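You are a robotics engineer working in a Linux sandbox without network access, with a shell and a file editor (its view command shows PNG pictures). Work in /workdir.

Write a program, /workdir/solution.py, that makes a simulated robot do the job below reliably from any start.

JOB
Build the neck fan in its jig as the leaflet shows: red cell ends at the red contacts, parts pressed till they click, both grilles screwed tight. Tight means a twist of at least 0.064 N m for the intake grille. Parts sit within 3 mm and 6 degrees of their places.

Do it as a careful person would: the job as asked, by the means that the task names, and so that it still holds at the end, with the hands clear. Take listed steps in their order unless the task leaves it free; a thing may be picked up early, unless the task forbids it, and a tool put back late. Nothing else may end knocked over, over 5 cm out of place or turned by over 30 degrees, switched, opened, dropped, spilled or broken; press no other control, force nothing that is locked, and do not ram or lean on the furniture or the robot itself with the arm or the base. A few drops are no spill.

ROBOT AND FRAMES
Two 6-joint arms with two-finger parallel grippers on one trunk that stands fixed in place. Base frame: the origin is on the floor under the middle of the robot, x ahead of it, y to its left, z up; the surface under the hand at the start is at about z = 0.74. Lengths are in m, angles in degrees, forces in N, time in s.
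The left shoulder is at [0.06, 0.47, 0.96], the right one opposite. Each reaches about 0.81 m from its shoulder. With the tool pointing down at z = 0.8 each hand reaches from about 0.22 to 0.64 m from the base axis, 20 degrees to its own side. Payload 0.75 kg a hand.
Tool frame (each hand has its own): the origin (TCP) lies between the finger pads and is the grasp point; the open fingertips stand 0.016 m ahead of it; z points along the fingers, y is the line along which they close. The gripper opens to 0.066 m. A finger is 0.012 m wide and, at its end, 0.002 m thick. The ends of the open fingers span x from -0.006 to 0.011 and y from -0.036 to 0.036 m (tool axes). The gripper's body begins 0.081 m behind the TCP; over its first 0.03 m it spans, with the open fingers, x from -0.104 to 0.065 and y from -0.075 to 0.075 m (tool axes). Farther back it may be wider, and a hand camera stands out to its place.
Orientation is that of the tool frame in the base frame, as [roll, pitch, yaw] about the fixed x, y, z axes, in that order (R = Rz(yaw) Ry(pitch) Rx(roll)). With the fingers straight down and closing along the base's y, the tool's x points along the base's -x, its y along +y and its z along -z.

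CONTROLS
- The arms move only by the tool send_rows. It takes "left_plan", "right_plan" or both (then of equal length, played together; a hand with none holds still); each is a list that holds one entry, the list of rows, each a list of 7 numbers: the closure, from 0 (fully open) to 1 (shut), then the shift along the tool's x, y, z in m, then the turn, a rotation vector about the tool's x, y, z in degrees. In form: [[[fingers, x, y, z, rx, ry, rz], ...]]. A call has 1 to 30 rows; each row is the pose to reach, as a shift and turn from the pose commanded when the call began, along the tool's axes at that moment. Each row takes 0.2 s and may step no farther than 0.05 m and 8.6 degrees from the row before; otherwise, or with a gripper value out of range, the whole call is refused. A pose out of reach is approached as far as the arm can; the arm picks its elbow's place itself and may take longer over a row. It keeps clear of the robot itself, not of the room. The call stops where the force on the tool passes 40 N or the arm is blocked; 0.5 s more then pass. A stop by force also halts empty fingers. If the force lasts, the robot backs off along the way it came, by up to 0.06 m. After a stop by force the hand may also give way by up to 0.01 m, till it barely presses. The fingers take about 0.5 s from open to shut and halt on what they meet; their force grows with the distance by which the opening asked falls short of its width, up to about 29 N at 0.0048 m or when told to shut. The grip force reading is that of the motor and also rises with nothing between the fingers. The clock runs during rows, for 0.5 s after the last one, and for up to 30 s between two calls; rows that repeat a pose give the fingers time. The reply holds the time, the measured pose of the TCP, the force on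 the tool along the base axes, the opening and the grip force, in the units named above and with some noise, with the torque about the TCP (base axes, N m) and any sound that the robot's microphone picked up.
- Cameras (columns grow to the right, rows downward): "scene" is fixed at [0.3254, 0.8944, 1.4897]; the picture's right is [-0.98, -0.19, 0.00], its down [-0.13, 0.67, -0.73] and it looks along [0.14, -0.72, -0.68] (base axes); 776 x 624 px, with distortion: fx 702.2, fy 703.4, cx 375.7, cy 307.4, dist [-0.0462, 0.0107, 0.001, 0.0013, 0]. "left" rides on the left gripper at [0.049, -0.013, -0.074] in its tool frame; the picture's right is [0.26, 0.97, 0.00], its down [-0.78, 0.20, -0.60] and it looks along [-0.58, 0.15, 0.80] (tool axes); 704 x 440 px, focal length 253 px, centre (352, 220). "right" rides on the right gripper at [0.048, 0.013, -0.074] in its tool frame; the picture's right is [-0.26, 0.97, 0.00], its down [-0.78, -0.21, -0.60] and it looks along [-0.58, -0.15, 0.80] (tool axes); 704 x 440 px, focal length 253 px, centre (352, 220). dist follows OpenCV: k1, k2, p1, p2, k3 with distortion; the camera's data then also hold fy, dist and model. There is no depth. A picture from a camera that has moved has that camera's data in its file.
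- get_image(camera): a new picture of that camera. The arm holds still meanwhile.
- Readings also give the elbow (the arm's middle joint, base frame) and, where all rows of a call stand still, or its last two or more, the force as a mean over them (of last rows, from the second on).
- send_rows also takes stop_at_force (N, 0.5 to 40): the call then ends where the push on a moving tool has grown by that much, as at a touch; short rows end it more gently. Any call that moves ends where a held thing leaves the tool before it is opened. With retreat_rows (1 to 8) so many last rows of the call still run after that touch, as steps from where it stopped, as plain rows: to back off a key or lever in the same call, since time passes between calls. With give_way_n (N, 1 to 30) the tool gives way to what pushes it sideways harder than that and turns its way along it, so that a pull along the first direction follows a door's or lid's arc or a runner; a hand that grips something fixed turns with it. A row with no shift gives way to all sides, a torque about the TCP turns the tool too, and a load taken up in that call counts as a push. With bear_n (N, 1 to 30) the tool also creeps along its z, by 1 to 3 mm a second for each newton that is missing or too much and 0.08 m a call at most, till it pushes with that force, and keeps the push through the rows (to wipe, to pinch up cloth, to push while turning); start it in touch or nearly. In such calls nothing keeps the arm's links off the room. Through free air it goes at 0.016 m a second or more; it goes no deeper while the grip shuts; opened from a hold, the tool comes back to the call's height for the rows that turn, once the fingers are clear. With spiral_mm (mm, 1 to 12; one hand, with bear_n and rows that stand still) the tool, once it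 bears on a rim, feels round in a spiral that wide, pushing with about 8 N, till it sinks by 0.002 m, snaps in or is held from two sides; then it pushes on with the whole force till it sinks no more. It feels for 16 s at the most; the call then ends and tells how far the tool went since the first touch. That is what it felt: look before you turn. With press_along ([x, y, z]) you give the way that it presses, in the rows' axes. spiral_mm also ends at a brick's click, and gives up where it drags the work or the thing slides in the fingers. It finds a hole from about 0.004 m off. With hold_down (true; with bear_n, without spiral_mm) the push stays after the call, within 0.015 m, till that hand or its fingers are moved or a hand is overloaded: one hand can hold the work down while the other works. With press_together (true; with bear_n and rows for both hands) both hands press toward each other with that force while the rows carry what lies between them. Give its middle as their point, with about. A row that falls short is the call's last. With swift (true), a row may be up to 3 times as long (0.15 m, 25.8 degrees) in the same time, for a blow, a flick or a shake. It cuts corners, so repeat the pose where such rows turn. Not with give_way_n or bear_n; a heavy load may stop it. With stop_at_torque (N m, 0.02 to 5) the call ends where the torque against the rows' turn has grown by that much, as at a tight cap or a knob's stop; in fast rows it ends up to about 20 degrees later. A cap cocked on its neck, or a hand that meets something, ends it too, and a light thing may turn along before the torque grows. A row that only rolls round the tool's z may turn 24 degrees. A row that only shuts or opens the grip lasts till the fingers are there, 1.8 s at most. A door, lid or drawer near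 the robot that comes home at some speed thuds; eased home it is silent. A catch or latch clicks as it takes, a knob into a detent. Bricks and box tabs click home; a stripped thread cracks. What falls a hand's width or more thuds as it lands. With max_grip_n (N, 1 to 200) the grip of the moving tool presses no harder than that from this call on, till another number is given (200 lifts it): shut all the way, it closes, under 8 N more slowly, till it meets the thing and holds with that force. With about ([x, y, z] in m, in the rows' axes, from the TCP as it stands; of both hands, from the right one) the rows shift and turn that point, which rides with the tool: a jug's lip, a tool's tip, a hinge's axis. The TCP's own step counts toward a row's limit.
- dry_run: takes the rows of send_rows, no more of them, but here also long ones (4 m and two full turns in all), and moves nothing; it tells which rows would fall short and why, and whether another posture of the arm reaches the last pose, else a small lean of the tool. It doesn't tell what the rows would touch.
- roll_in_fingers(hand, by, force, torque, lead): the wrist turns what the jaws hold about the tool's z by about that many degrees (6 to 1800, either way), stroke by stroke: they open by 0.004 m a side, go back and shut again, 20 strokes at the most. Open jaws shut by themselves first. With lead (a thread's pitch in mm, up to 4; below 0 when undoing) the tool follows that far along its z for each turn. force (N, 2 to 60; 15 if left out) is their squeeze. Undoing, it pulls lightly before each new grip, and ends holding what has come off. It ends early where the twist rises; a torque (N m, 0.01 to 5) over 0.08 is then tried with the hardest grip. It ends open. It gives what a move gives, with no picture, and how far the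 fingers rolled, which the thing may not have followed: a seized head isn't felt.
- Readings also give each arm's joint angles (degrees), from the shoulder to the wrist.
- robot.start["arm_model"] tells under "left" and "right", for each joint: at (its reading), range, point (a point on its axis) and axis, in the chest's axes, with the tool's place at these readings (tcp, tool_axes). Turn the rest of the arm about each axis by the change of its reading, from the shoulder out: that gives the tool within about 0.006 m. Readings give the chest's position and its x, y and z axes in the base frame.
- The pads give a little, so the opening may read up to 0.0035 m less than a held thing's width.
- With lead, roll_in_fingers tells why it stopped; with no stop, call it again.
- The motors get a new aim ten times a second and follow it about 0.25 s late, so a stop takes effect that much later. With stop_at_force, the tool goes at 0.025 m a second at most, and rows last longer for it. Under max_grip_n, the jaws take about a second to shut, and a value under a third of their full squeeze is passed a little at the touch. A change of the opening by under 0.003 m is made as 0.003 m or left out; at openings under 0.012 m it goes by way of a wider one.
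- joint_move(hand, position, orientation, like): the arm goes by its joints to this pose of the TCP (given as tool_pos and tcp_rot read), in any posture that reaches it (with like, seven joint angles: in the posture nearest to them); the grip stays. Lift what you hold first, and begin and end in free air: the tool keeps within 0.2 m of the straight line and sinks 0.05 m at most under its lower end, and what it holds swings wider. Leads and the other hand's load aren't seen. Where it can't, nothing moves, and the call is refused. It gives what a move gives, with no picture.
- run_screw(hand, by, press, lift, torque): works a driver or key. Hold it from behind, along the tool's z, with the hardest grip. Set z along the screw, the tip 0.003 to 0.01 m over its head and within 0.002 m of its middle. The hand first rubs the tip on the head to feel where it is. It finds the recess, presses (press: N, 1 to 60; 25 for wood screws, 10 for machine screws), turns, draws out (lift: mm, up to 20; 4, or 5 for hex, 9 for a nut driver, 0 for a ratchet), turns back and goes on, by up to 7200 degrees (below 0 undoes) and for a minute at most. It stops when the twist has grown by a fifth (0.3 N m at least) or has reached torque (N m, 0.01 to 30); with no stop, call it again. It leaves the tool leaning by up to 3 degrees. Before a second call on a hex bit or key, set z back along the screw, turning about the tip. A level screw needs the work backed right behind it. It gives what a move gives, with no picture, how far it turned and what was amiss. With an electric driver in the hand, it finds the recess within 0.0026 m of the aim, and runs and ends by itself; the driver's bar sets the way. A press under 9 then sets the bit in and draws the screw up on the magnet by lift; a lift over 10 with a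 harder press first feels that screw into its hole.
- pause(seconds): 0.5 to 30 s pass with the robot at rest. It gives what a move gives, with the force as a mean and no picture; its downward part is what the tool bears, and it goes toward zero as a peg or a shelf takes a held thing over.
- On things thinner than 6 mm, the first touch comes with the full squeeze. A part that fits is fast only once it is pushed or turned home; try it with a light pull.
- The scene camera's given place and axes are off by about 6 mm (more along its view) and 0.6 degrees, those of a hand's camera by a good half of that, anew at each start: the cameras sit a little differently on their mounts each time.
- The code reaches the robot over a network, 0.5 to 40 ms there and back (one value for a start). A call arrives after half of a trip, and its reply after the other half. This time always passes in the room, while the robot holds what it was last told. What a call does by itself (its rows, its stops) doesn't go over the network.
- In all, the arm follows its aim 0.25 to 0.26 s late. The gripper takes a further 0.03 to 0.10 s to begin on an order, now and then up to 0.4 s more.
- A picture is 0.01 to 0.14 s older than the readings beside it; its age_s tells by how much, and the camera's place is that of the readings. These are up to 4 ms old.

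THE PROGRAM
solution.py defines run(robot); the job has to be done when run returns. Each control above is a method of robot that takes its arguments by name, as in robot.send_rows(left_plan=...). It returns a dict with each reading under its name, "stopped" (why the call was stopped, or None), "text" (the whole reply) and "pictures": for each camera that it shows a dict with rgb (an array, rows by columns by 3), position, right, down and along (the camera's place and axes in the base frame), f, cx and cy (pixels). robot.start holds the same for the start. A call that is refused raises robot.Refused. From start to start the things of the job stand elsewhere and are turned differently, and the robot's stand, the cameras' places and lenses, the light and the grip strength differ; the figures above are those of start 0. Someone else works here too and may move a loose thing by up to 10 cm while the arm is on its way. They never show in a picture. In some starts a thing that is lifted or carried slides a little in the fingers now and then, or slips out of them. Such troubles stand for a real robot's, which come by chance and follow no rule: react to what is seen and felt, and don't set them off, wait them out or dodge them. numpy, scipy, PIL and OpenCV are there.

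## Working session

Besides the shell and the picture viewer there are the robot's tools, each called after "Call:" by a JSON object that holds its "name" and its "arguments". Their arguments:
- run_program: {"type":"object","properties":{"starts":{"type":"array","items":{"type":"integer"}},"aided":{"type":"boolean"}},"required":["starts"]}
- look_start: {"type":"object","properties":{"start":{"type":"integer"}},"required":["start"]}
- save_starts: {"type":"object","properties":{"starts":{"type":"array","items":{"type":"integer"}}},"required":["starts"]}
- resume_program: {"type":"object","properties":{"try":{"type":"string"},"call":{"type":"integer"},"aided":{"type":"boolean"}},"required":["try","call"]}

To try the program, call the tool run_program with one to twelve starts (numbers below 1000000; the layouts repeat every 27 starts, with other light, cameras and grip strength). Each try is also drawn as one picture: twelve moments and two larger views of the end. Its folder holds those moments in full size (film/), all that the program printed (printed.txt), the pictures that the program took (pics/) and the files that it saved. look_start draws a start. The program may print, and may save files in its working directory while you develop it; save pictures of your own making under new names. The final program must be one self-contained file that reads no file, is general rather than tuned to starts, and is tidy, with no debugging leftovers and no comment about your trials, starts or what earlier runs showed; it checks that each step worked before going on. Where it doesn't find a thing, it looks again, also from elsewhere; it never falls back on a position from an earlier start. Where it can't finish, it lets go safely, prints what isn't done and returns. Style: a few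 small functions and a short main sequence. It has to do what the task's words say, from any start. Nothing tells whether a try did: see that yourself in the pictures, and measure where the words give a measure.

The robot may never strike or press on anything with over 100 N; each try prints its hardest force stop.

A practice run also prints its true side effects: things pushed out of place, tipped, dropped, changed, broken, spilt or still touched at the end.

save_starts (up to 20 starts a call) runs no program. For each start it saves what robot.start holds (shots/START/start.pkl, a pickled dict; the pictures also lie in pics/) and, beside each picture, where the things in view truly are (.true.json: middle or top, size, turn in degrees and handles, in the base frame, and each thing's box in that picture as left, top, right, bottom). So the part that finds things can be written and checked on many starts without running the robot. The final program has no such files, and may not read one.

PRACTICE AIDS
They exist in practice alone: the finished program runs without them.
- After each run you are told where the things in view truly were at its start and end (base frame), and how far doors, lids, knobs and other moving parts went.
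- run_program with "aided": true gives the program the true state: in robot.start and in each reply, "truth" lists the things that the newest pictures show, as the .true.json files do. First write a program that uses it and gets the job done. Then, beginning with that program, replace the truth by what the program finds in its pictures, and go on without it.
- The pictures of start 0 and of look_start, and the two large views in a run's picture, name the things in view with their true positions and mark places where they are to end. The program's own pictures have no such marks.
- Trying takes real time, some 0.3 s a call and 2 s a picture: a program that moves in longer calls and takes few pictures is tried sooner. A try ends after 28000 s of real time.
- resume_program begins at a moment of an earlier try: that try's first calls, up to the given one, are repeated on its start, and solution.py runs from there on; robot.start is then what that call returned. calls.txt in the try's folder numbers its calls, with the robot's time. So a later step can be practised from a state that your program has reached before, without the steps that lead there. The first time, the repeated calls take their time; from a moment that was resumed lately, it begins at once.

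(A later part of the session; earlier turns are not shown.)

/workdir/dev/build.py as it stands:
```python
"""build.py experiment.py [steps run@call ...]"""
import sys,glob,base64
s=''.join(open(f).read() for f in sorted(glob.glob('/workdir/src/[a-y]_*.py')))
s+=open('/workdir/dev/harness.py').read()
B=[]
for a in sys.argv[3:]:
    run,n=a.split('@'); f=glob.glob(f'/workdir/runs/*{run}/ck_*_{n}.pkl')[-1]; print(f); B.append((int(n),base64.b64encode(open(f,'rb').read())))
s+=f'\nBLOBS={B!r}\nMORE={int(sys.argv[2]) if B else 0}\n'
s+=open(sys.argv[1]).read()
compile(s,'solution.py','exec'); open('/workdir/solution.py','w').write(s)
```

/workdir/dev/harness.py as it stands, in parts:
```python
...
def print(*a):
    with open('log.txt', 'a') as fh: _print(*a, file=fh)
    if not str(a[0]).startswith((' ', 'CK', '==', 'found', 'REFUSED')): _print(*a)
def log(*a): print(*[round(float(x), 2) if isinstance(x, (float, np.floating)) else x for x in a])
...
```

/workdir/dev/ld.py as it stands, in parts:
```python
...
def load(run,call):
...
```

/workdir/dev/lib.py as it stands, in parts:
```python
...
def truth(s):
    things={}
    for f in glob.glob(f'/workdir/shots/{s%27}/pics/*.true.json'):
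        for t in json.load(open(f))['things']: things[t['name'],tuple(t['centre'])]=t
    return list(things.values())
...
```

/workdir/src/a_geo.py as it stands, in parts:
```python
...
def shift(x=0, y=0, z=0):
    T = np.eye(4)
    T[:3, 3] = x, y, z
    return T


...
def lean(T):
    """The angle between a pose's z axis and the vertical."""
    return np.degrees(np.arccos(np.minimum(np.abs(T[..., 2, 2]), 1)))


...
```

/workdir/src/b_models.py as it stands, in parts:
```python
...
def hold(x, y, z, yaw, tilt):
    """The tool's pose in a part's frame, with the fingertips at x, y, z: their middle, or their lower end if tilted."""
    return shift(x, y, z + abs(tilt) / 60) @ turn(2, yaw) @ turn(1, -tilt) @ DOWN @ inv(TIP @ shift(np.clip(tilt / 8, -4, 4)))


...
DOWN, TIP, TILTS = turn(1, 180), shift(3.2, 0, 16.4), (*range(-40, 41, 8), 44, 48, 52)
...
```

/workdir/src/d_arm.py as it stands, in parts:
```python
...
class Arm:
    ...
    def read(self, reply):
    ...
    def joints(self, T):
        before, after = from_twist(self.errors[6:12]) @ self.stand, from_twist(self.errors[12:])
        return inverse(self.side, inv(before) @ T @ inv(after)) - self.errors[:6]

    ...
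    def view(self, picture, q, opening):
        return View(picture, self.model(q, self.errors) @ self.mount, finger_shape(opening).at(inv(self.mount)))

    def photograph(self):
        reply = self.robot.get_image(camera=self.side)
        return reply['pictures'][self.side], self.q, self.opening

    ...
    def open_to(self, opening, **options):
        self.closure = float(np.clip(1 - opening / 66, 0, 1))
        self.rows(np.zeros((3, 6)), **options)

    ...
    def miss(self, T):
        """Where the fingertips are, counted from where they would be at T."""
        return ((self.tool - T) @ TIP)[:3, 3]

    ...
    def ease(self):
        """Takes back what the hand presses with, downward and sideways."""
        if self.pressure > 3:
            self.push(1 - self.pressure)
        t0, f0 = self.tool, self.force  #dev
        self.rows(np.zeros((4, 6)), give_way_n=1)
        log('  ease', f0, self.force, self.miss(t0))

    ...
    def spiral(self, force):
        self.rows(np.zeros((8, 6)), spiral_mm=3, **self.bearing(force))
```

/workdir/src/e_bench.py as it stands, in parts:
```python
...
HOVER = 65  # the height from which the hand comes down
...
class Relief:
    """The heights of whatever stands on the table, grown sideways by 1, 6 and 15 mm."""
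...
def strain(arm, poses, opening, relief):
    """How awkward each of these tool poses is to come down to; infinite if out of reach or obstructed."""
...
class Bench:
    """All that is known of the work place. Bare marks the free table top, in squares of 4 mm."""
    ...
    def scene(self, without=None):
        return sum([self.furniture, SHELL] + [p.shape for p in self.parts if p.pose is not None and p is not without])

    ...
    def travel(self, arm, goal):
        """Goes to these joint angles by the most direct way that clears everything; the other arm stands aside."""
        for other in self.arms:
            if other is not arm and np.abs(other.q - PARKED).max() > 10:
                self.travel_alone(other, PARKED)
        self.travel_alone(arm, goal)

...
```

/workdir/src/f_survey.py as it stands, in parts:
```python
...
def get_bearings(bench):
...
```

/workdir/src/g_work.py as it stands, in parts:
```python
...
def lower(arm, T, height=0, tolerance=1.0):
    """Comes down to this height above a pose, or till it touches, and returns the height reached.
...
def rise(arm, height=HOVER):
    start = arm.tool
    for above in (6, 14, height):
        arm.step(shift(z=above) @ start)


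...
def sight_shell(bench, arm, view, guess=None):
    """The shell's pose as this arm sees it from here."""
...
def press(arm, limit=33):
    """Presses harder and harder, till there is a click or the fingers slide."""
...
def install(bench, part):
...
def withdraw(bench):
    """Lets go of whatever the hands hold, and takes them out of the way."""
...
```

```bash
cd /workdir; for f in runs/*/; do p=$f/log.txt; [ -f $p ] || p=$f/printed.txt; grep -q "== pad.*FINAL" $p 2>/dev/null && { echo "## $f"; awk '/^== pad.*FINAL/{on=1} /^== button (left|right)/{on=0} on' $p | grep "^== pad\|press\|heard\|touch\|spiral\|lies\|pad:" | cut -c1-230; }; done 2>&1 | head -150
```

```text
## runs/040_start35/
== pad right FINAL [185.6   0. ] from [  75.67 -400.67    0.  ] lean 32.0 32.0 width 24.2 t 1479.4
  touch [1.13 1.71 1.68] [-4.9 -7.   7. ]
  spiral [-0.3   0.33  1.25] [-0.2 -0.4  3.3]
  press 0.1/0.1/4/2 0.4/0.2/0/2 0.3/0.1/2/4 0.7/-0.0/1/5 0.6/-0.3/11/7 0.6/-0.4/13/9 0.7/-0.5/14/11 1.0/-0.3/15/12 1.1/-0.5/14/15 False
  lies 0.88 [ 0.43 -0.34  2.4  -0.15 -0.5   0.41]
## runs/042_start108/
== pad left FINAL [185.6   0. ] from [-107.32 -154.74    0.  ] lean 0.0 0.0 width 24.2 t 2482.1 cost 0.47 tilts [0. 0.]
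  touch [ 1.39 -0.64  0.49] [-0.3  1.9  6.4]
  press 0.3/-0.3/4/9 0.3/-0.2/7/11 0.4/-0.9/7/12 0.5/-1.0/5/16 False
  lies 0.77 [ 0.91 -0.27  2.4   0.66 -1.62  0.23]
## runs/042_start116/
== pad left FINAL [185.6   0. ] from [ -36.89 -204.11    0.  ] lean 0.0 0.0 width 24.2 t 1631.3 cost 0.07 tilts [0. 0.]
  touch [0.58 0.19 0.77] [-4.   4.8  7.9]
  press 0.3/-0.3/6/8 0.5/-1.3/2/12 0.5/-1.3/8/14 0.5/-1.4/2/16 False
  lies 0.79 [ 0.56 -1.08  3.64 -3.45 -1.   -0.22]
## runs/042_start117/
== pad left FINAL [185.6   0. ] from [ -97.08 -239.95    0.  ] lean 32.0 32.0 width 24.2 t 1829.3 cost 3.81 tilts [0. 0.]
  touch [ 1.18 -0.97 -2.48] [-4.2  3.3  6.5]
  press 0.4/-0.1/5/7 0.4/-0.3/4/10 0.6/-0.7/1/12 0.8/-0.9/2/14 1.2/-1.0/2/14 1.3/-1.1/8/18 False
  lies 0.81 [ -0.48   0.43 -12.33   0.42   0.9   -0.02]
pad: it does not lie on its pegs
pad: it was not found
== pad left to [120. 432.] from [ -3.72 147.87   0.71] lean 7.25 8.0 width 24.2 t 2134.8 cost 7.54 tilts [0.83 0.  ]
== pad left FINAL [185.6   0. ] from [118.67 431.03   0.  ] lean 24.0 24.0 width 24.2 t 2216.1 cost 5.03 tilts [0. 0.]
pad: it slipped out of the fingers
pad: it was not found
pad: it was not found
pad: no hand can take it to its place
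pad: it was not found
pad: it was not found
pad: it was not found
pad: it was not found
pad: it was not found
pad: no hand can take it to its place
## runs/042_start118/
== pad left FINAL [185.6   0. ] from [-83.35 -48.84   0.  ] lean 32.0 32.0 width 24.2 t 1666.8 cost 3.49 tilts [0. 0.]
pad: the hand would meet the trunk
== pad left FINAL [185.6   0. ] from [-82.42 -46.47   0.79] lean 24.09 24.0 width 24.2 t 1748.1 cost 4.58 tilts [0.14 0.  ]
  touch [ 0.6  -0.35  1.4 ] [-8.2  5.8  7.8]
  press 0.1/-0.8/1/9 0.2/-0.9/6/12 0.1/-0.9/2/15 False
  lies 0.85 [-0.54 -0.01  1.96  0.1  -0.48 -0.12]
## runs/042_start120/
== pad left FINAL [185.6   0. ] from [ -84.11 -168.27    0.  ] lean 24.0 24.0 width 24.2 t 1401.0 cost 2.78 tilts [0. 0.]
  touch [ 0.85 -0.46  0.75] [-0.4  1.1  9.1]
  press 0.2/-0.1/3/7 0.0/-0.3/2/10 0.2/-0.5/6/10 0.2/-0.6/4/16 False
  lies 0.82 [-0.53  0.83  2.22  0.48 -0.17  0.2 ]
## runs/042_start130/
== pad left FINAL [185.6   0. ] from [ -82.92 -190.42    0.  ] lean 32.0 32.0 width 24.2 t 1774.7 cost 5.18 tilts [0. 0.]
  touch [ 1.04 -0.16  1.53] [-6.3  3.6  6.5]
  spiral [1.04 0.8  0.48] [-7.2  3.8  8.4]
  press 0.3/-0.4/2/10 0.2/-0.5/2/12 0.1/-0.5/3/12 0.3/-0.5/10/13 0.1/-0.7/13/15 0.2/-0.7/12/18 False
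  lies 0.89 [ 0.25  0.14  2.15  0.05 -0.55  0.53]
## runs/042_start134/
== pad left FINAL [185.6   0. ] from [ -85.36 -168.93    0.  ] lean 16.0 16.0 width 24.2 t 1845.3 cost 1.47 tilts [0. 0.]
  touch [0.62 0.32 1.21] [-9.6  5.3  7.2]
  press 0.3/-0.1/10/8 0.3/-0.4/11/10 0.2/-0.8/7/12 0.2/-0.8/0/16 False
  lies 0.81 [ 0.34  0.87  2.88  0.44 -0.75  0.36]
## runs/045_start135/
== pad left FINAL [185.6   0. ] from [ -71.18 -154.61    0.  ] lean 16.0 16.0 width 24.2 t 2038.7 cost 2.1 tilts [0. 0.]
  touch [ 0.54 -0.3   6.43] [-12.2   6.8   6.9]
  spiral [ 0.58 -0.08  1.18] [ 2.7 -0.7  3.5]
  press 0.1/0.0/7/3 1.1/0.3/5/2 0.8/-0.0/7/7 1.0/-0.0/3/8 1.2/-0.0/2/8 1.0/-0.2/1/12 1.0/-0.0/4/15 1.0/-0.1/4/17 False
  lies 0.88 [-0.14  0.36  0.97 -0.48  0.86  0.21]
## runs/045_start136/
== pad right FINAL [185.6   0. ] from [ 181.32 -303.44   -0.17] lean 32.23 32.0 width 24.2 t 1846.2 cost 6.45 tilts [0.24 0.  ]
  touch [1.54 1.58 1.95] [-9.1 -7.1  7. ]
  spiral [ 0.07 -1.43  0.21] [1.9 1.  9.3]
  press 0.1/-0.1/5/10 0.1/-0.2/8/12 0.1/-0.2/11/11 0.1/-0.3/16/12 0.1/-0.4/24/14 0.1/-0.5/20/15 0.5/-0.6/19/18 False
  lies 0.9 [ 0.37 -0.    1.93 -0.22 -0.11 -0.43]
## runs/045_start138/
== pad left FINAL [185.6   0. ] from [ -82.89 -106.45    0.  ] lean 32.0 32.0 width 24.2 t 2151.6 cost 9.58 tilts [0. 0.]
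  touch [ 0.93 -0.83  2.34] [-7.   5.7  7.2]
  spiral [ 0.97 -0.78  0.94] [ 2.7 -2.1  4.2]
  press 0.1/0.2/1/2 0.4/0.2/3/4 0.5/-0.0/2/6 1.2/0.1/2/7 1.2/0.0/7/10 1.3/0.0/3/12 1.7/0.1/12/14 2.4/0.0/15/14 3.0/-0.2/1/18 False
  lies 0.83 [-0.8   1.12  2.81  0.83 -0.41  0.61]
## runs/045_start140/
== pad left FINAL [185.6   0. ] from [ -47.58 -154.52    0.  ] lean 16.0 16.0 width 24.2 t 1504.7 cost 2.32 tilts [0. 0.]
  touch [ 1.1  -0.11  6.17] [-10.3   6.8   7.5]
  spiral [ 1.41 -0.91  0.99] [ 5.8 -2.2  2.9]
  press 0.6/0.8/10/1 0.6/0.8/7/3 0.3/-0.0/5/8 0.2/-0.1/5/10 0.3/-0.0/1/11 0.4/-0.1/2/13 0.4/-0.2/7/15 0.5/-0.2/3/18 False
  lies 0.89 [ 0.08  0.2   1.03 -0.57  1.01  0.11]
## runs/045_start143/
== pad left FINAL [185.6   0. ] from [ -47.25 -155.74    0.  ] lean 0.0 0.0 width 24.2 t 1696.7 cost 1.13 tilts [0. 0.]
  touch [0.28 0.57 4.88] [-1.7  4.7  8.4]
  spiral [ 0.02  2.58 -0.11] [ 5.3 -7.8 10.3]
  press 0.0/0.0/10/10 0.1/0.0/6/11 0.2/0.0/6/13 0.2/-0.1/4/16 False
  lies 0.92 [ 0.02  0.56  0.68 -0.31  0.1   0.21]
## runs/045_start144/
== pad left FINAL [185.6   0. ] from [ -94.85 -240.19    0.  ] lean 32.0 32.0 width 24.2 t 1737.3 cost 6.14 tilts [0. 0.]
  touch [0.81 0.27 0.85] [-8.6  5.4  6.3]
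  press 0.6/-0.7/1/8 0.4/-0.4/4/6 0.4/-0.6/1/9 0.7/-1.4/3/10 0.6/-1.5/6/13 0.7/-1.4/1/15 0.7/-1.5/9/16 False
  lies 0.9 [ 0.11 -0.29  1.61  0.23 -0.02  0.21]
## runs/045_start145/
== pad left FINAL [185.6   0. ] from [ -84.19 -131.18    0.  ] lean 32.0 32.0 width 24.2 t 1660.1 cost 5.86 tilts [0. 0.]
  touch [ 1.28 -0.6   5.47] [-2.2  1.8 10. ]
  spiral [ 1.76 -0.41  0.51] [-3.   1.1  4.7]
  press 0.1/0.5/1/2 0.8/0.4/4/2 0.8/0.2/0/6 0.8/0.0/2/8 1.4/-0.1/9/11 1.9/-0.4/2/12 2.5/-0.4/11/14 3.0/-0.4/1/16 False
  lies 0.89 [ 0.25 -0.05  1.66  0.25 -0.14  0.06]
## runs/045_start146/
== pad left FINAL [185.6   0. ] from [ -94.92 -239.57    0.  ] lean 40.0 40.0 width 24.2 t 2039.1 cost 11.28 tilts [0. 0.]
  touch [ 0.09 -0.29  1.37] [-8.2  3.9  5.7]
    [ 1510 heard: snap ]
  press 0.3/0.0/4/6 0.3/-1.2/3/8 0.1/-1.6/7/10 0.7/-1.6/8/11 0.8/-1.6/12/12 2.0/-2.0/3/14 True
  lies 0.88 [ 0.24  0.25  0.94  0.32 -0.63  0.17]
## runs/045_start149/
== pad left FINAL [185.6   0. ] from [ -82.35 -203.57    0.  ] lean 32.0 32.0 width 24.2 t 1761.2 cost 5.47 tilts [0. 0.]
  touch [ 0.35 -0.7   0.5 ] [-12.3   6.8   7.2]
  press 0.4/-0.3/11/7 0.4/-0.6/6/8 0.4/-0.7/8/12 0.4/-1.1/5/16 False
  lies 0.89 [ 0.33  0.1   1.53  0.21 -0.08  0.02]
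## runs/045_start156/
== pad left FINAL [185.6   0. ] from [ -95.74 -239.88    0.  ] lean 32.0 32.0 width 24.2 t 1492.6 cost 6.06 tilts [0. 0.]
  touch [ 0.57 -0.19  0.94] [-4.3  2.8  6.9]
  press 0.0/-0.2/10/8 0.3/-0.3/6/10 0.3/-0.6/8/12 0.2/-0.7/6/14 0.2/-0.7/0/17 False
  lies 0.89 [ 0.35 -0.45  1.73  0.46 -0.45 -0.44]
## runs/045_start157/
== pad left FINAL [185.6   0. ] from [ -82.46 -190.67    0.  ] lean 32.0 32.0 width 24.2 t 1822.6 cost 7.47 tilts [0. 0.]
  touch [ 0.9  -0.44  6.94] [-8.8  4.8  6.3]
  spiral [-2.24  1.76  1.96] [-5.2  1.6  1. ]
  spiral [ 0.31  1.68 -0.23] [ 1.4  1.2 10.4]
  press 0.1/-0.3/3/12 0.1/-0.3/2/12 0.4/-0.2/1/13 0.9/-0.2/11/16 False
  lies 0.89 [ 0.31  0.07  2.34  0.08 -0.77  0.55]
## runs/045_start161/
== pad left FINAL [185.6   0. ] from [ -71.85 -155.49    0.  ] lean 16.0 16.0 width 24.2 t 1398.0 cost 3.95 tilts [0. 0.]
  touch [ 0.58 -0.51  0.77] [-0.9  0.2 10.4]
  press 0.0/-0.1/5/10 0.1/0.0/12/12 0.1/-0.6/3/13 0.2/-0.8/3/15 0.2/-0.8/1/18 False
  lies 0.77 [ 0.17  0.94  2.65  0.66 -0.59  0.  ]
```

View /workdir/start0/pics/000_scene.png

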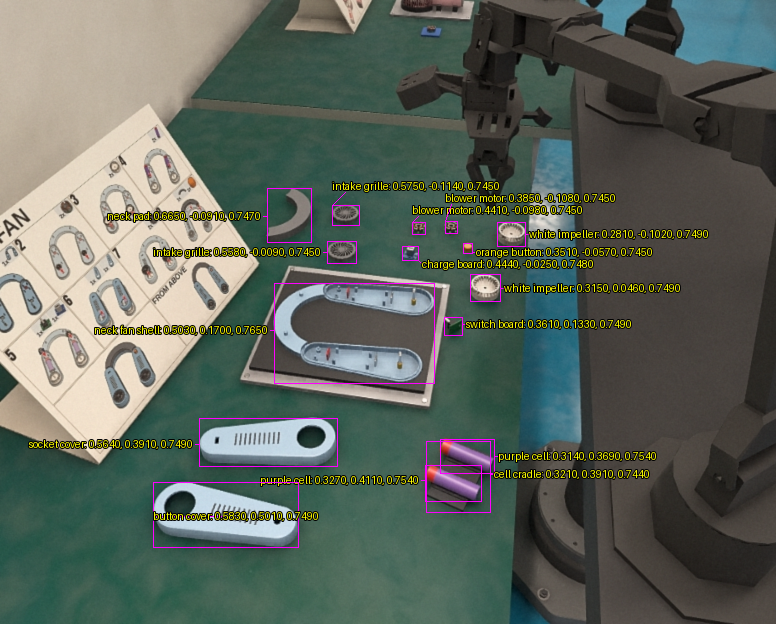

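```bash
cd /workdir; ls runs | tr '\n' ' '; grep -l -i "pad" runs/0[0-3]*/printed.txt | while read p; do n=$(grep -c "^== pad\|^pad\|place pad" $p); [ $n -gt 0 ] && echo $p $n; done
```

```text
003_start0 004_start8 005_start8 006_start17 007_start17 008_start1 009_start0 009_start11 009_start13 009_start22 009_start3 009_start5 010_start2 011_start2 012_start2 013_start2 014_start2 015_start2 016_start2 017_start2 018_start2 019_start2 020_start2 021_start2 022_start2 023_start2 024_start2 025_start2 026_start2 027_start2 028_start2 029_start2 030_start2 031_start2 032_start2 033_start2 034_start2 035_start2 036_start2 037_start2 038_start29 039_start1 040_start30 040_start31 040_start32 040_start33 040_start34 040_start35 040_start36 040_start38 041_start36 042_start108 042_start109 042_start110 042_start116 042_start117 042_start118 042_start119 042_start120 042_start130 042_start134 043_start117 044_start119 045_start135 045_start136 045_start138 045_start140 045_start143 045_start144 045_start145 045_start146 045_start149 045_start156 045_start157 045_start161 runs/005_start8/printed.txt 2
runs/011_start2/printed.txt 1
runs/031_start2/printed.txt 2
```

```bash
cd /workdir; grep -i -A14 "^== pad" runs/031_start2/printed.txt | cut -c1-330; for r in 029 030 031 032 033 034 035 036 037; do echo $r; grep -n -i "pad" runs/${r}_start2/printed.txt | head -5 | cut -c1-200; done; ls v | head -80
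```

```text
== pad right False 8.04 8.0 [-125.   50.    0.]
  sight pad 0.83 0.95 [ 0.07  0.88  0.35 -0.02 -0.12  0.26]
   lower 16.17 2.7/10.2/1 0.6/7.2/2 0.9/6.7/1 0.9/2.7/2 1.6/0.9/3 1.4/-3.3/-0
  sight pad 0.8 0.93 [-0.23 -1.03 -1.27  0.06 -0.01 -0.06]
   lower 0.5 2.3/12.3/1 1.0/11.7/1 3.0/11.7/1 1.3/5.8/2 1.3/2.3/1 1.0/1.8/1 0.3/-1.3/-0
  closed 24.0 24.2 32.9
  lifted 24.0
  load 0.39 0.35 [ 2.41  0.58 -0.05 -0.85 -4.9   1.1 ]
   lower -6 1.6/11.5/-0 0.7/10.5/3 0.7/8.7/4 0.7/5.8/5 1.1/5.7/8
  down [-125.07   51.12   -0.1    -0.19   -0.41  179.99] [-2.9 -9.   7.6]
  eased [-1.4 -1.9  3.1]
CHECKPOINT leg 1061
== pad left True 8.0 8.0 [185.6   0.   22.5]
  sight pad 0.82 0.96 [-3.91  1.34  0.26 -0.15  0.08 -1.11]
   lower 16.12 2.2/10.3/1 1.2/6.4/2 2.0/2.4/2 1.1/0.9/2 1.1/0.6/2
  sight pad 0.82 0.94 [-0.25  0.33  0.14 -0.03  0.03  0.02]
   lower 0.5 1.6/11.2/1 0.7/7.9/2 0.8/6.2/3 0.9/2.5/2 1.6/0.2/2 0.5/-0.3/1
  closed 24.0 24.2 33.3
  lifted 24.0
  load 0.75 0.74 [ 0.12  0.68 -0.3  -0.3  -0.03  0.36]
  shell 0.66 [ 0.9   0.82  0.67  0.22 -0.11 -0.49] [0.27 0.37 0.69 0.29 0.34 0.15]
  offset [-7.41  4.5  50.65  0.88  1.11 -0.5 ]
   lower 13 0.2/10.0/2 0.2/6.7/2 0.1/4.0/1 0.5/1.7/1 2.1/-1.7/1
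  load 0.81 0.79 [ 0.02  0.05  0.07  0.07  0.14 -0.14]
  shell 0.67 [ 0.8   1.16  0.54  0.39 -0.11 -0.54] [0.76 1.19 0.93 0.3  0.47 0.57]
  offset [-1.45  1.32 10.91  0.12  0.5   0.14]
   lower 7.5 1.9/3.7/1 0.6/-1.0/0
029
030
031
120:== pad right False 8.04 8.0 [-125.   50.    0.]
121:  sight pad 0.83 0.95 [ 0.07  0.88  0.35 -0.02 -0.12  0.26]
123:  sight pad 0.8 0.93 [-0.23 -1.03 -1.27  0.06 -0.01 -0.06]
132:== pad left True 8.0 8.0 [185.6   0.   22.5]
133:  sight pad 0.82 0.96 [-3.91  1.34  0.26 -0.15  0.08 -1.11]
032
33:CHECKPOINT padded 1189
033
034
035
036
037
a.png
b.png
p00.png
p01.png
p02.png
p03.png
p04.png
p05.png
p06.png
p07.png
p08.png
p09.png
p10.png
p11.png
p12.png
p13.png
p14.png
p15.png
p16.png
p17.png
p18.png
p19.png
p20.png
p21.png
p22.png
p23.png
p24.png
p25.png
p26.png
p27.png
p28.png
p29.png
p30.png
p31.png
p32.png
p33.png
p34.png
p35.png
p36.png
p37.png
p38.png
p39.png
p40.png
p41.png
scenes0.png
scenes12.png
scenes16.png
scenes4.png
scenes8.png
```

```bash
cd /workdir; sed -n 145,175p runs/031_start2/printed.txt | cut -c1-330; echo; sed -n 1,36p runs/032_start2/printed.txt | cut -c1-330; ls -la dev/leaflets.pkl; sed -n 1,30p dev/l2.py
```

```text
  offset [-1.45  1.32 10.91  0.12  0.5   0.14]
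   lower 7.5 1.9/3.7/1 0.6/-1.0/0
CHECKPOINT above12 1100
   lower -3 0.6/9.5/0 0.8/9.2/1 0.5/7.0/2 0.4/3.9/4 0.6/3.3/5 0.6/3.2/7
  touch [ 0.6  -0.2   0.37] [-7.8  6.9  7.4] t: 1676.5
  bear 10 [ 0.76 -0.4   0.12] [-11.    8.1  12.1] t: 1678.6
  bear 14 [ 0.86 -0.3  -0.18] [-12.2  10.   14.8] t: 1680.7
  bear 18 [ 0.92 -0.2  -0.73] [-15.2  11.3  18.5] t: 1682.8
  bear 23 [ 1.07 -0.21 -0.74] [-16.7  13.2  23.1] t: 1685.0
  bear 29 [ 2.4  -1.66 -2.66] [-17.5  12.4  28.3] t: 1687.0
  load 0.85 0.8 [ 1.06  0.1  -1.74  0.29 -0.49 -0.29]
  shell 0.64 [ 1.21  1.09  0.25  0.08 -0.02 -0.6 ] [0.8  1.31 0.98 0.29 0.48 0.62]
  offset [ 1.29 -0.48  0.01 -0.93 -0.38  0.25]
  eased [-4.   3.8  1. ]
  shell 0.52 [-0.51  0.66  1.31  0.66 -0.1   0.25] [0.25 0.4  0.76 0.35 0.35 0.15]
  INSPECT 0.77 [186.49  -0.53  22.49   0.18  -2.01  -0.31]
CHECKPOINT done12 1118

grip [163.76  49.05  26.92]
   lower 0.5 2.0/7.9/1 2.6/2.0/1 0.4/1.4/1 0.7/0.5/1
closed 24.0
  shell 0.77 [ 0.07  0.39  0.08  0.26 -0.3  -0.14] [0.23 0.39 0.58 0.2  0.25 0.16]
pull [ 0.63 -0.89  1.07] [ 5.9 -4.4 -0.5] 24.0 t: 1715.7
pull [ 1.41 -1.07  2.55] [10.1 -8.  -5. ] 24.0 t: 1716.6
pull [ 1.97 -1.65 10.57] [ 4.1 -2.5 -5.4] 24.0 t: 1717.5
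pull [ 4.4  -3.04 19.99] [ 6.3 -3.5 -6. ] 24.0 t: 1718.4
pull [ 6.96 -4.98 32.13] [ 4.6 -2.1 -5.4] 24.0 t: 1719.3
  shell 0.19 [-0.05 -1.21 -0.68  0.1   0.28  0.45] [0.51 0.9  0.87 0.51 0.45 0.5 ]
   lower -3 3.0/13.0/1 2.6/12.3/2 1.8/11.0/4 1.6/10.5/6
down [ 0.99 -1.27  7.48] [-6.8  5.1  6.5]
  bear 6 [ 0.65 -1.19  7.19] [-4.   3.9  4.8] t: 1730.4
  bear 10 [ 0.21 -0.42  0.98] [-2.2  1.8  6.2] t: 1732.5
  bear 14 [ 1.54 -1.43  0.69] [-3.6  2.7 14.4] t: 1734.6
  eased [ 1.  -0.6 -2.1]
   lower -3 13.9/10.8/-0 4.8/9.8/0 0.6/7.7/1 0.5/7.9/0 0.6/4.5/2 0.6/3.8/5 0.8/3.8/5 0.7/3.8/8
touch [ 0.63 -0.35  0.75] [ 4.8 -3.   7.8]
  bear 10 [ 1.62 -1.84  1.01] [ 2.5 -1.2 11.8] t: 1760.5
  bear 15 [ 1.75 -1.95  0.92] [-0.4  1.  17. ] t: 1762.6
  bear 20 [ 1.84 -1.96  0.94] [-4.7  4.5 19.8] t: 1764.7
  bear 25 [ 2.04 -1.97  0.86] [-7.1  6.3 27.2] t: 1766.8
  bear 30 [ 2.41 -2.06  0.65] [-11.2   9.6  31.3] t: 1768.9
  shell 0.75 [ 1.32  0.97  1.29 -0.03  0.22 -0.84] [0.16 0.39 0.8  0.26 0.32 0.21]
   lower -3 1.8/9.8/-2 1.4/10.2/-2 0.6/10.4/-1 2.4/10.0/-0 1.8/9.5/0 0.1/7.2/1 0.4/7.1/1 0.6/4.5/1 1.5/4.1/0 1.9/3.7/4 2.0/3.6/6
touch [ 1.78 -0.88  0.6 ] [-8.   5.7  6.1]
  bear 10 [ 1.79 -0.68  0.3 ] [-9.8  7.1 11.4] t: 1792.9
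  bear 15 [ 3.64 -1.91  0.31] [-10.1   6.7  16.1] t: 1795.0
  bear 20 [ 3.77 -1.92  0.22] [-5.1  3.2 19.7] t: 1797.1
  bear 25 [ 3.97 -1.92  0.12] [-11.1   7.2  26.8] t: 1799.2
  bear 30 [ 5.54 -3.48  0.15] [-17.5  11.8  32. ] t: 1801.3
  shell 0.64 [ 1.26  0.54  0.75 -0.19 -0.06 -0.51] [0.2  0.42 0.73 0.27 0.28 0.17]
CHECKPOINT padded 1189
== button right True 24.07 24.0 [118.8 -66.   35.5]
  sight button 0.87 0.8 [ 0.09  0.27  2.52  0.03 -0.05  0.  ]
   lower 12.39 1.8/10.3/1 1.6/7.5/1 0.2/4.1/2 1.6/-0.5/1
-rw-r--r-- 1 agent agent 4496 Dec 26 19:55 dev/leaflets.pkl
from lib import *
cams=pickle.load(open('cams.pkl','rb'))
E=[e for e in pickle.load(open('/workdir/runs/005_start8/log.pkl','rb')) if e['kind']=='pic']
ims=[]
for i in (26,28,33,32):
    v=View(E[i]['pic'],cams[8][i][0],None); im=(255*(E[i]['pic']['rgb']/255)**0.6).astype(np.uint8).copy()
    for x,z,c in ((150,0,(255,0,0)),(150,50,(255,255,0)),(150,90,(0,255,255)),(175,50,(255,0,255)),(175,0,(0,255,0))):
        P=apply(inv(v.pose),[(x,y,z) for y in range(-600,600,10)]); P=P[P[:,2]>10]
        for u in v.project(P): cv2.circle(im,tuple(np.clip(u,-9999,9999).astype(int)),1,c,-1)
    ims.append(im)
F=[e for e in pickle.load(open('/workdir/runs/007_start17/log.pkl','rb')) if e['kind']=='pic']
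ims+=[(255*(F[i]['pic']['rgb']/255)**0.6).astype(np.uint8) for i in (39,41)]
sheet(ims,2)
```

```bash
cd /workdir; cat > dev/pd.py <<'E'
import sys,glob
for d in sorted(glob.glob('/workdir/runs/'+sys.argv[1])):
    out=[]
    try: L=open(d+'/truth.txt').read().split('\n')[:-1]
    except: continue
    for l in L:
        n,cam,T=eval(l)
        if isinstance(T,dict): T=T.get('things',T)
        p=[t for t in T or [] if 'neck pad' in t['name']]; s=[t for t in T or [] if 'shell' in t['name']]
        if p and s: out.append((n,[round(1000*(a-b)) for a,b in zip(p[0]['centre'],s[0]['centre'])],p[0]['yaw']-s[0]['yaw'],p[0]['tilt'],p[0]['centre'][2]))
    print(d.split('/')[-1],out[-3:])
    last=T
print(last[:3])
E
python dev/pd.py '04[2-5]*'; cat runs/045_start146/printed.txt; python - <<'E'
import json,glob
f=sorted(glob.glob('/workdir/shots/0/pics/*.true.json')+glob.glob('/workdir/shots/0/*.true.json'))
print(f)
for t in json.load(open([x for x in f if 'scene' in x][0])) if f else []: print(t)
E
```

```text
042_start108 [(1655, [86, -1, 5], 0.0, 0, 0.77), (1666, [86, -1, 5], 0.0, 0, 0.77), (1674, [86, -1, 5], 0.0, 0, 0.77)]
042_start109 [(2788, [78, -306, -18], 9.0, 0, 0.747), (2792, [78, -306, -18], 9.0, 0, 0.747), (2794, [78, -306, -18], 9.0, 0, 0.747)]
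042_start110 [(1742, [123, -312, -18], -12.0, 0, 0.747), (1744, [123, -312, -18], -12.0, 0, 0.747), (1746, [123, -312, -18], -12.0, 0, 0.747)]
042_start116 [(1160, [85, 1, 5], 0.0, 0, 0.77), (1172, [85, 1, 5], 0.0, 0, 0.77), (1179, [85, 1, 5], 0.0, 0, 0.77)]
042_start117 [(2121, [86, -1, -19], 0.0, 0, 0.755), (2123, [86, -1, -19], 0.0, 0, 0.755), (2125, [86, -1, -19], 0.0, 0, 0.755)]
042_start118 [(1247, [84, -1, 5], 0.0, 0, 0.77), (1258, [84, -1, 5], 0.0, 0, 0.77), (1261, [84, -1, 5], 0.0, 0, 0.77)]
042_start119 [(2057, [144, -309, -18], 183.0, 0, 0.747), (2059, [144, -309, -18], 183.0, 0, 0.747), (2061, [144, -309, -18], 183.0, 0, 0.747)]
042_start120 [(1201, [85, -1, 5], -1.0, 0, 0.77), (1215, [85, -1, 5], -1.0, 0, 0.77), (1222, [85, -1, 5], -1.0, 0, 0.77)]
042_start130 [(2215, [85, 1, 5], 0.0, 0, 0.77), (2218, [85, 1, 5], 0.0, 0, 0.77), (2221, [85, 1, 5], 0.0, 0, 0.77)]
042_start134 [(1375, [86, 0, 5], 0.0, 0, 0.77), (1388, [86, 0, 5], 0.0, 0, 0.77), (1396, [86, 0, 5], 0.0, 0, 0.77)]
043_start117 [(1133, [103, -280, -18], 173.0, 0, 0.747), (1153, [104, -279, -18], 173.0, 0, 0.747), (1174, [103, -280, -18], 173.0, 0, 0.747)]
044_start119 [(720, [144, -310, -18], 183.0, 0, 0.747), (731, [144, -310, -18], 183.0, 0, 0.747), (738, [144, -310, -18], 183.0, 0, 0.747)]
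045_start135 [(1455, [84, -1, 5], 0.0, 0, 0.77), (1467, [84, -1, 5], 0.0, 0, 0.77), (1474, [84, -1, 5], 0.0, 0, 0.77)]
045_start136 [(1310, [85, -1, 5], -1.0, 0, 0.77), (1322, [85, -1, 5], -1.0, 0, 0.77), (1334, [85, -1, 5], -1.0, 0, 0.77)]
045_start138 [(1793, [85, 1, 5], 0.0, 0, 0.77), (1803, [85, 1, 5], 0.0, 0, 0.77), (1810, [85, 1, 5], 0.0, 0, 0.77)]
045_start140 [(1111, [85, 0, 5], 0.0, 0, 0.77), (1126, [85, 0, 5], 0.0, 0, 0.77), (1137, [85, 0, 5], 0.0, 0, 0.77)]
045_start143 [(1241, [85, 0, 5], 0.0, 0, 0.77), (1253, [85, 0, 5], 0.0, 0, 0.77), (1262, [85, 0, 5], 0.0, 0, 0.77)]
045_start144 [(1342, [85, -1, 5], 0.0, 0, 0.77), (1355, [85, -1, 5], 0.0, 0, 0.77), (1367, [85, -1, 5], 0.0, 0, 0.77)]
045_start145 [(1293, [85, 0, 5], 0.0, 0, 0.77), (1307, [85, 0, 5], 0.0, 0, 0.77), (1315, [85, 0, 5], 0.0, 0, 0.77)]
045_start146 [(1626, [85, 1, 4], 0.0, 0, 0.769), (1637, [85, 1, 4], 0.0, 0, 0.769), (1645, [85, 1, 4], 0.0, 0, 0.769)]
045_start149 [(1368, [85, -1, 5], 1.0, 0, 0.77), (1379, [85, -1, 5], 1.0, 0, 0.77), (1385, [85, -1, 5], 1.0, 0, 0.77)]
045_start156 [(1395, [85, 0, 5], 0.0, 0, 0.77), (1406, [85, 0, 5], 0.0, 0, 0.77), (1413, [85, 0, 5], 0.0, 0, 0.77)]
045_start157 [(1366, [85, 0, 5], 1.0, 0, 0.77), (1381, [85, 0, 5], 1.0, 0, 0.77), (1388, [85, 0, 5], 1.0, 0, 0.77)]
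045_start161 [(1237, [86, -1, 5], 0.0, 0, 0.77), (1248, [86, -1, 5], 0.0, 0, 0.77), (1255, [86, -1, 5], 0.0, 0, 0.77)]
[{'name': 'blower motor', 'centre': [0.421, 0.136, 0.756], 'size': [0.022, 0.022, 0.01], 'yaw': -57.0, 'tilt': 0, 'foot_top_z': [0.751, 0.761]}, {'name': 'white impeller', 'centre': [0.421, 0.136, 0.762], 'size': [0.044, 0.044, 0.019], 'yaw': 104.0, 'tilt': 0, 'foot_top_z': [0.753, 0.771]}, {'name': 'purple cell', 'centre': [0.489, 0.136, 0.761], 'size': [0.018, 0.065, 0.018], 'yaw': -90.0, 'tilt': 11, 'foot_top_z': [0.749, 0.773]}]
button cover: it slipped out of the fingers
button: it is not where it was
button: the fingers did not get it
The neck fan is built.
wall 3928 cpu 288
['/workdir/shots/0/pics/000_left.true.json', '/workdir/shots/0/pics/000_right.true.json', '/workdir/shots/0/pics/000_scene.true.json']
time_s
things
```

```bash
cd /workdir/dev; cat > pad1.py <<'E'

def press_at(bench, part, x, y, opening, yaws, how='press'):
    poses = part.goal @ np.array([hold(x, y, 14.5, yaw, tilt) for yaw in yaws for tilt in TILTS])
    costs = np.array([strain(arm, poses, opening, Relief(bench.scene(without=part))) for arm in bench.arms])
    if costs.min() == np.inf:
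        log('  unreachable'); return False
    side, best = np.unravel_index(costs.argmin(), costs.shape)
    arm, pose = bench.arms[side], poses[best]
    bench.travel(arm, arm.joints(shift(z=HOVER) @ pose))
    shell = sight_shell(bench, arm, arm.view(*arm.photograph()))
    arm.open_to(opening)
    lower(arm, shell @ pose, 8)
    h = lower(arm, shell @ pose, -6, 2)
    log('  at', arm.side, lean(pose), arm.miss(shell @ pose))
    if how == 'spiral':
        arm.spiral(18); log('  spiral', arm.miss(shell @ pose), arm.force)
    press(arm, 33)
    arm.ease()
    rise(arm)
    arm.photograph()
    return arm.clicked

def _run(robot):
    bench = Bench(robot)
    get_bearings(bench)
    part = bench.parts[12]
    install(bench, part)
    A = range(0, 360, 15)
    ways = [('wide', -15.4, 0, 66, (0, 180)), ('middle', -6, 0, 0, A), ('leftpeg', -15.4, 42.5, 0, A), ('rightpeg', -15.4, -42.5, 0, A), ('spiral', -3, 0, 0, A, 'spiral')]
    k = int(abs(robot.start['left_tool_pos'][0]) * 1e4) % 3
    ways = [ways[0:5], ways[1:5] + ways[:1], ways[2:5] + ways[:2]][k]
    for name, *a in ways:
        if any(arm.clicked for arm in bench.arms): break
        print('TRY', name)
        print('RESULT', name, press_at(bench, part, *a))
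    withdraw(bench)
E
python build.py pad1.py
```

```text
(no output)
```

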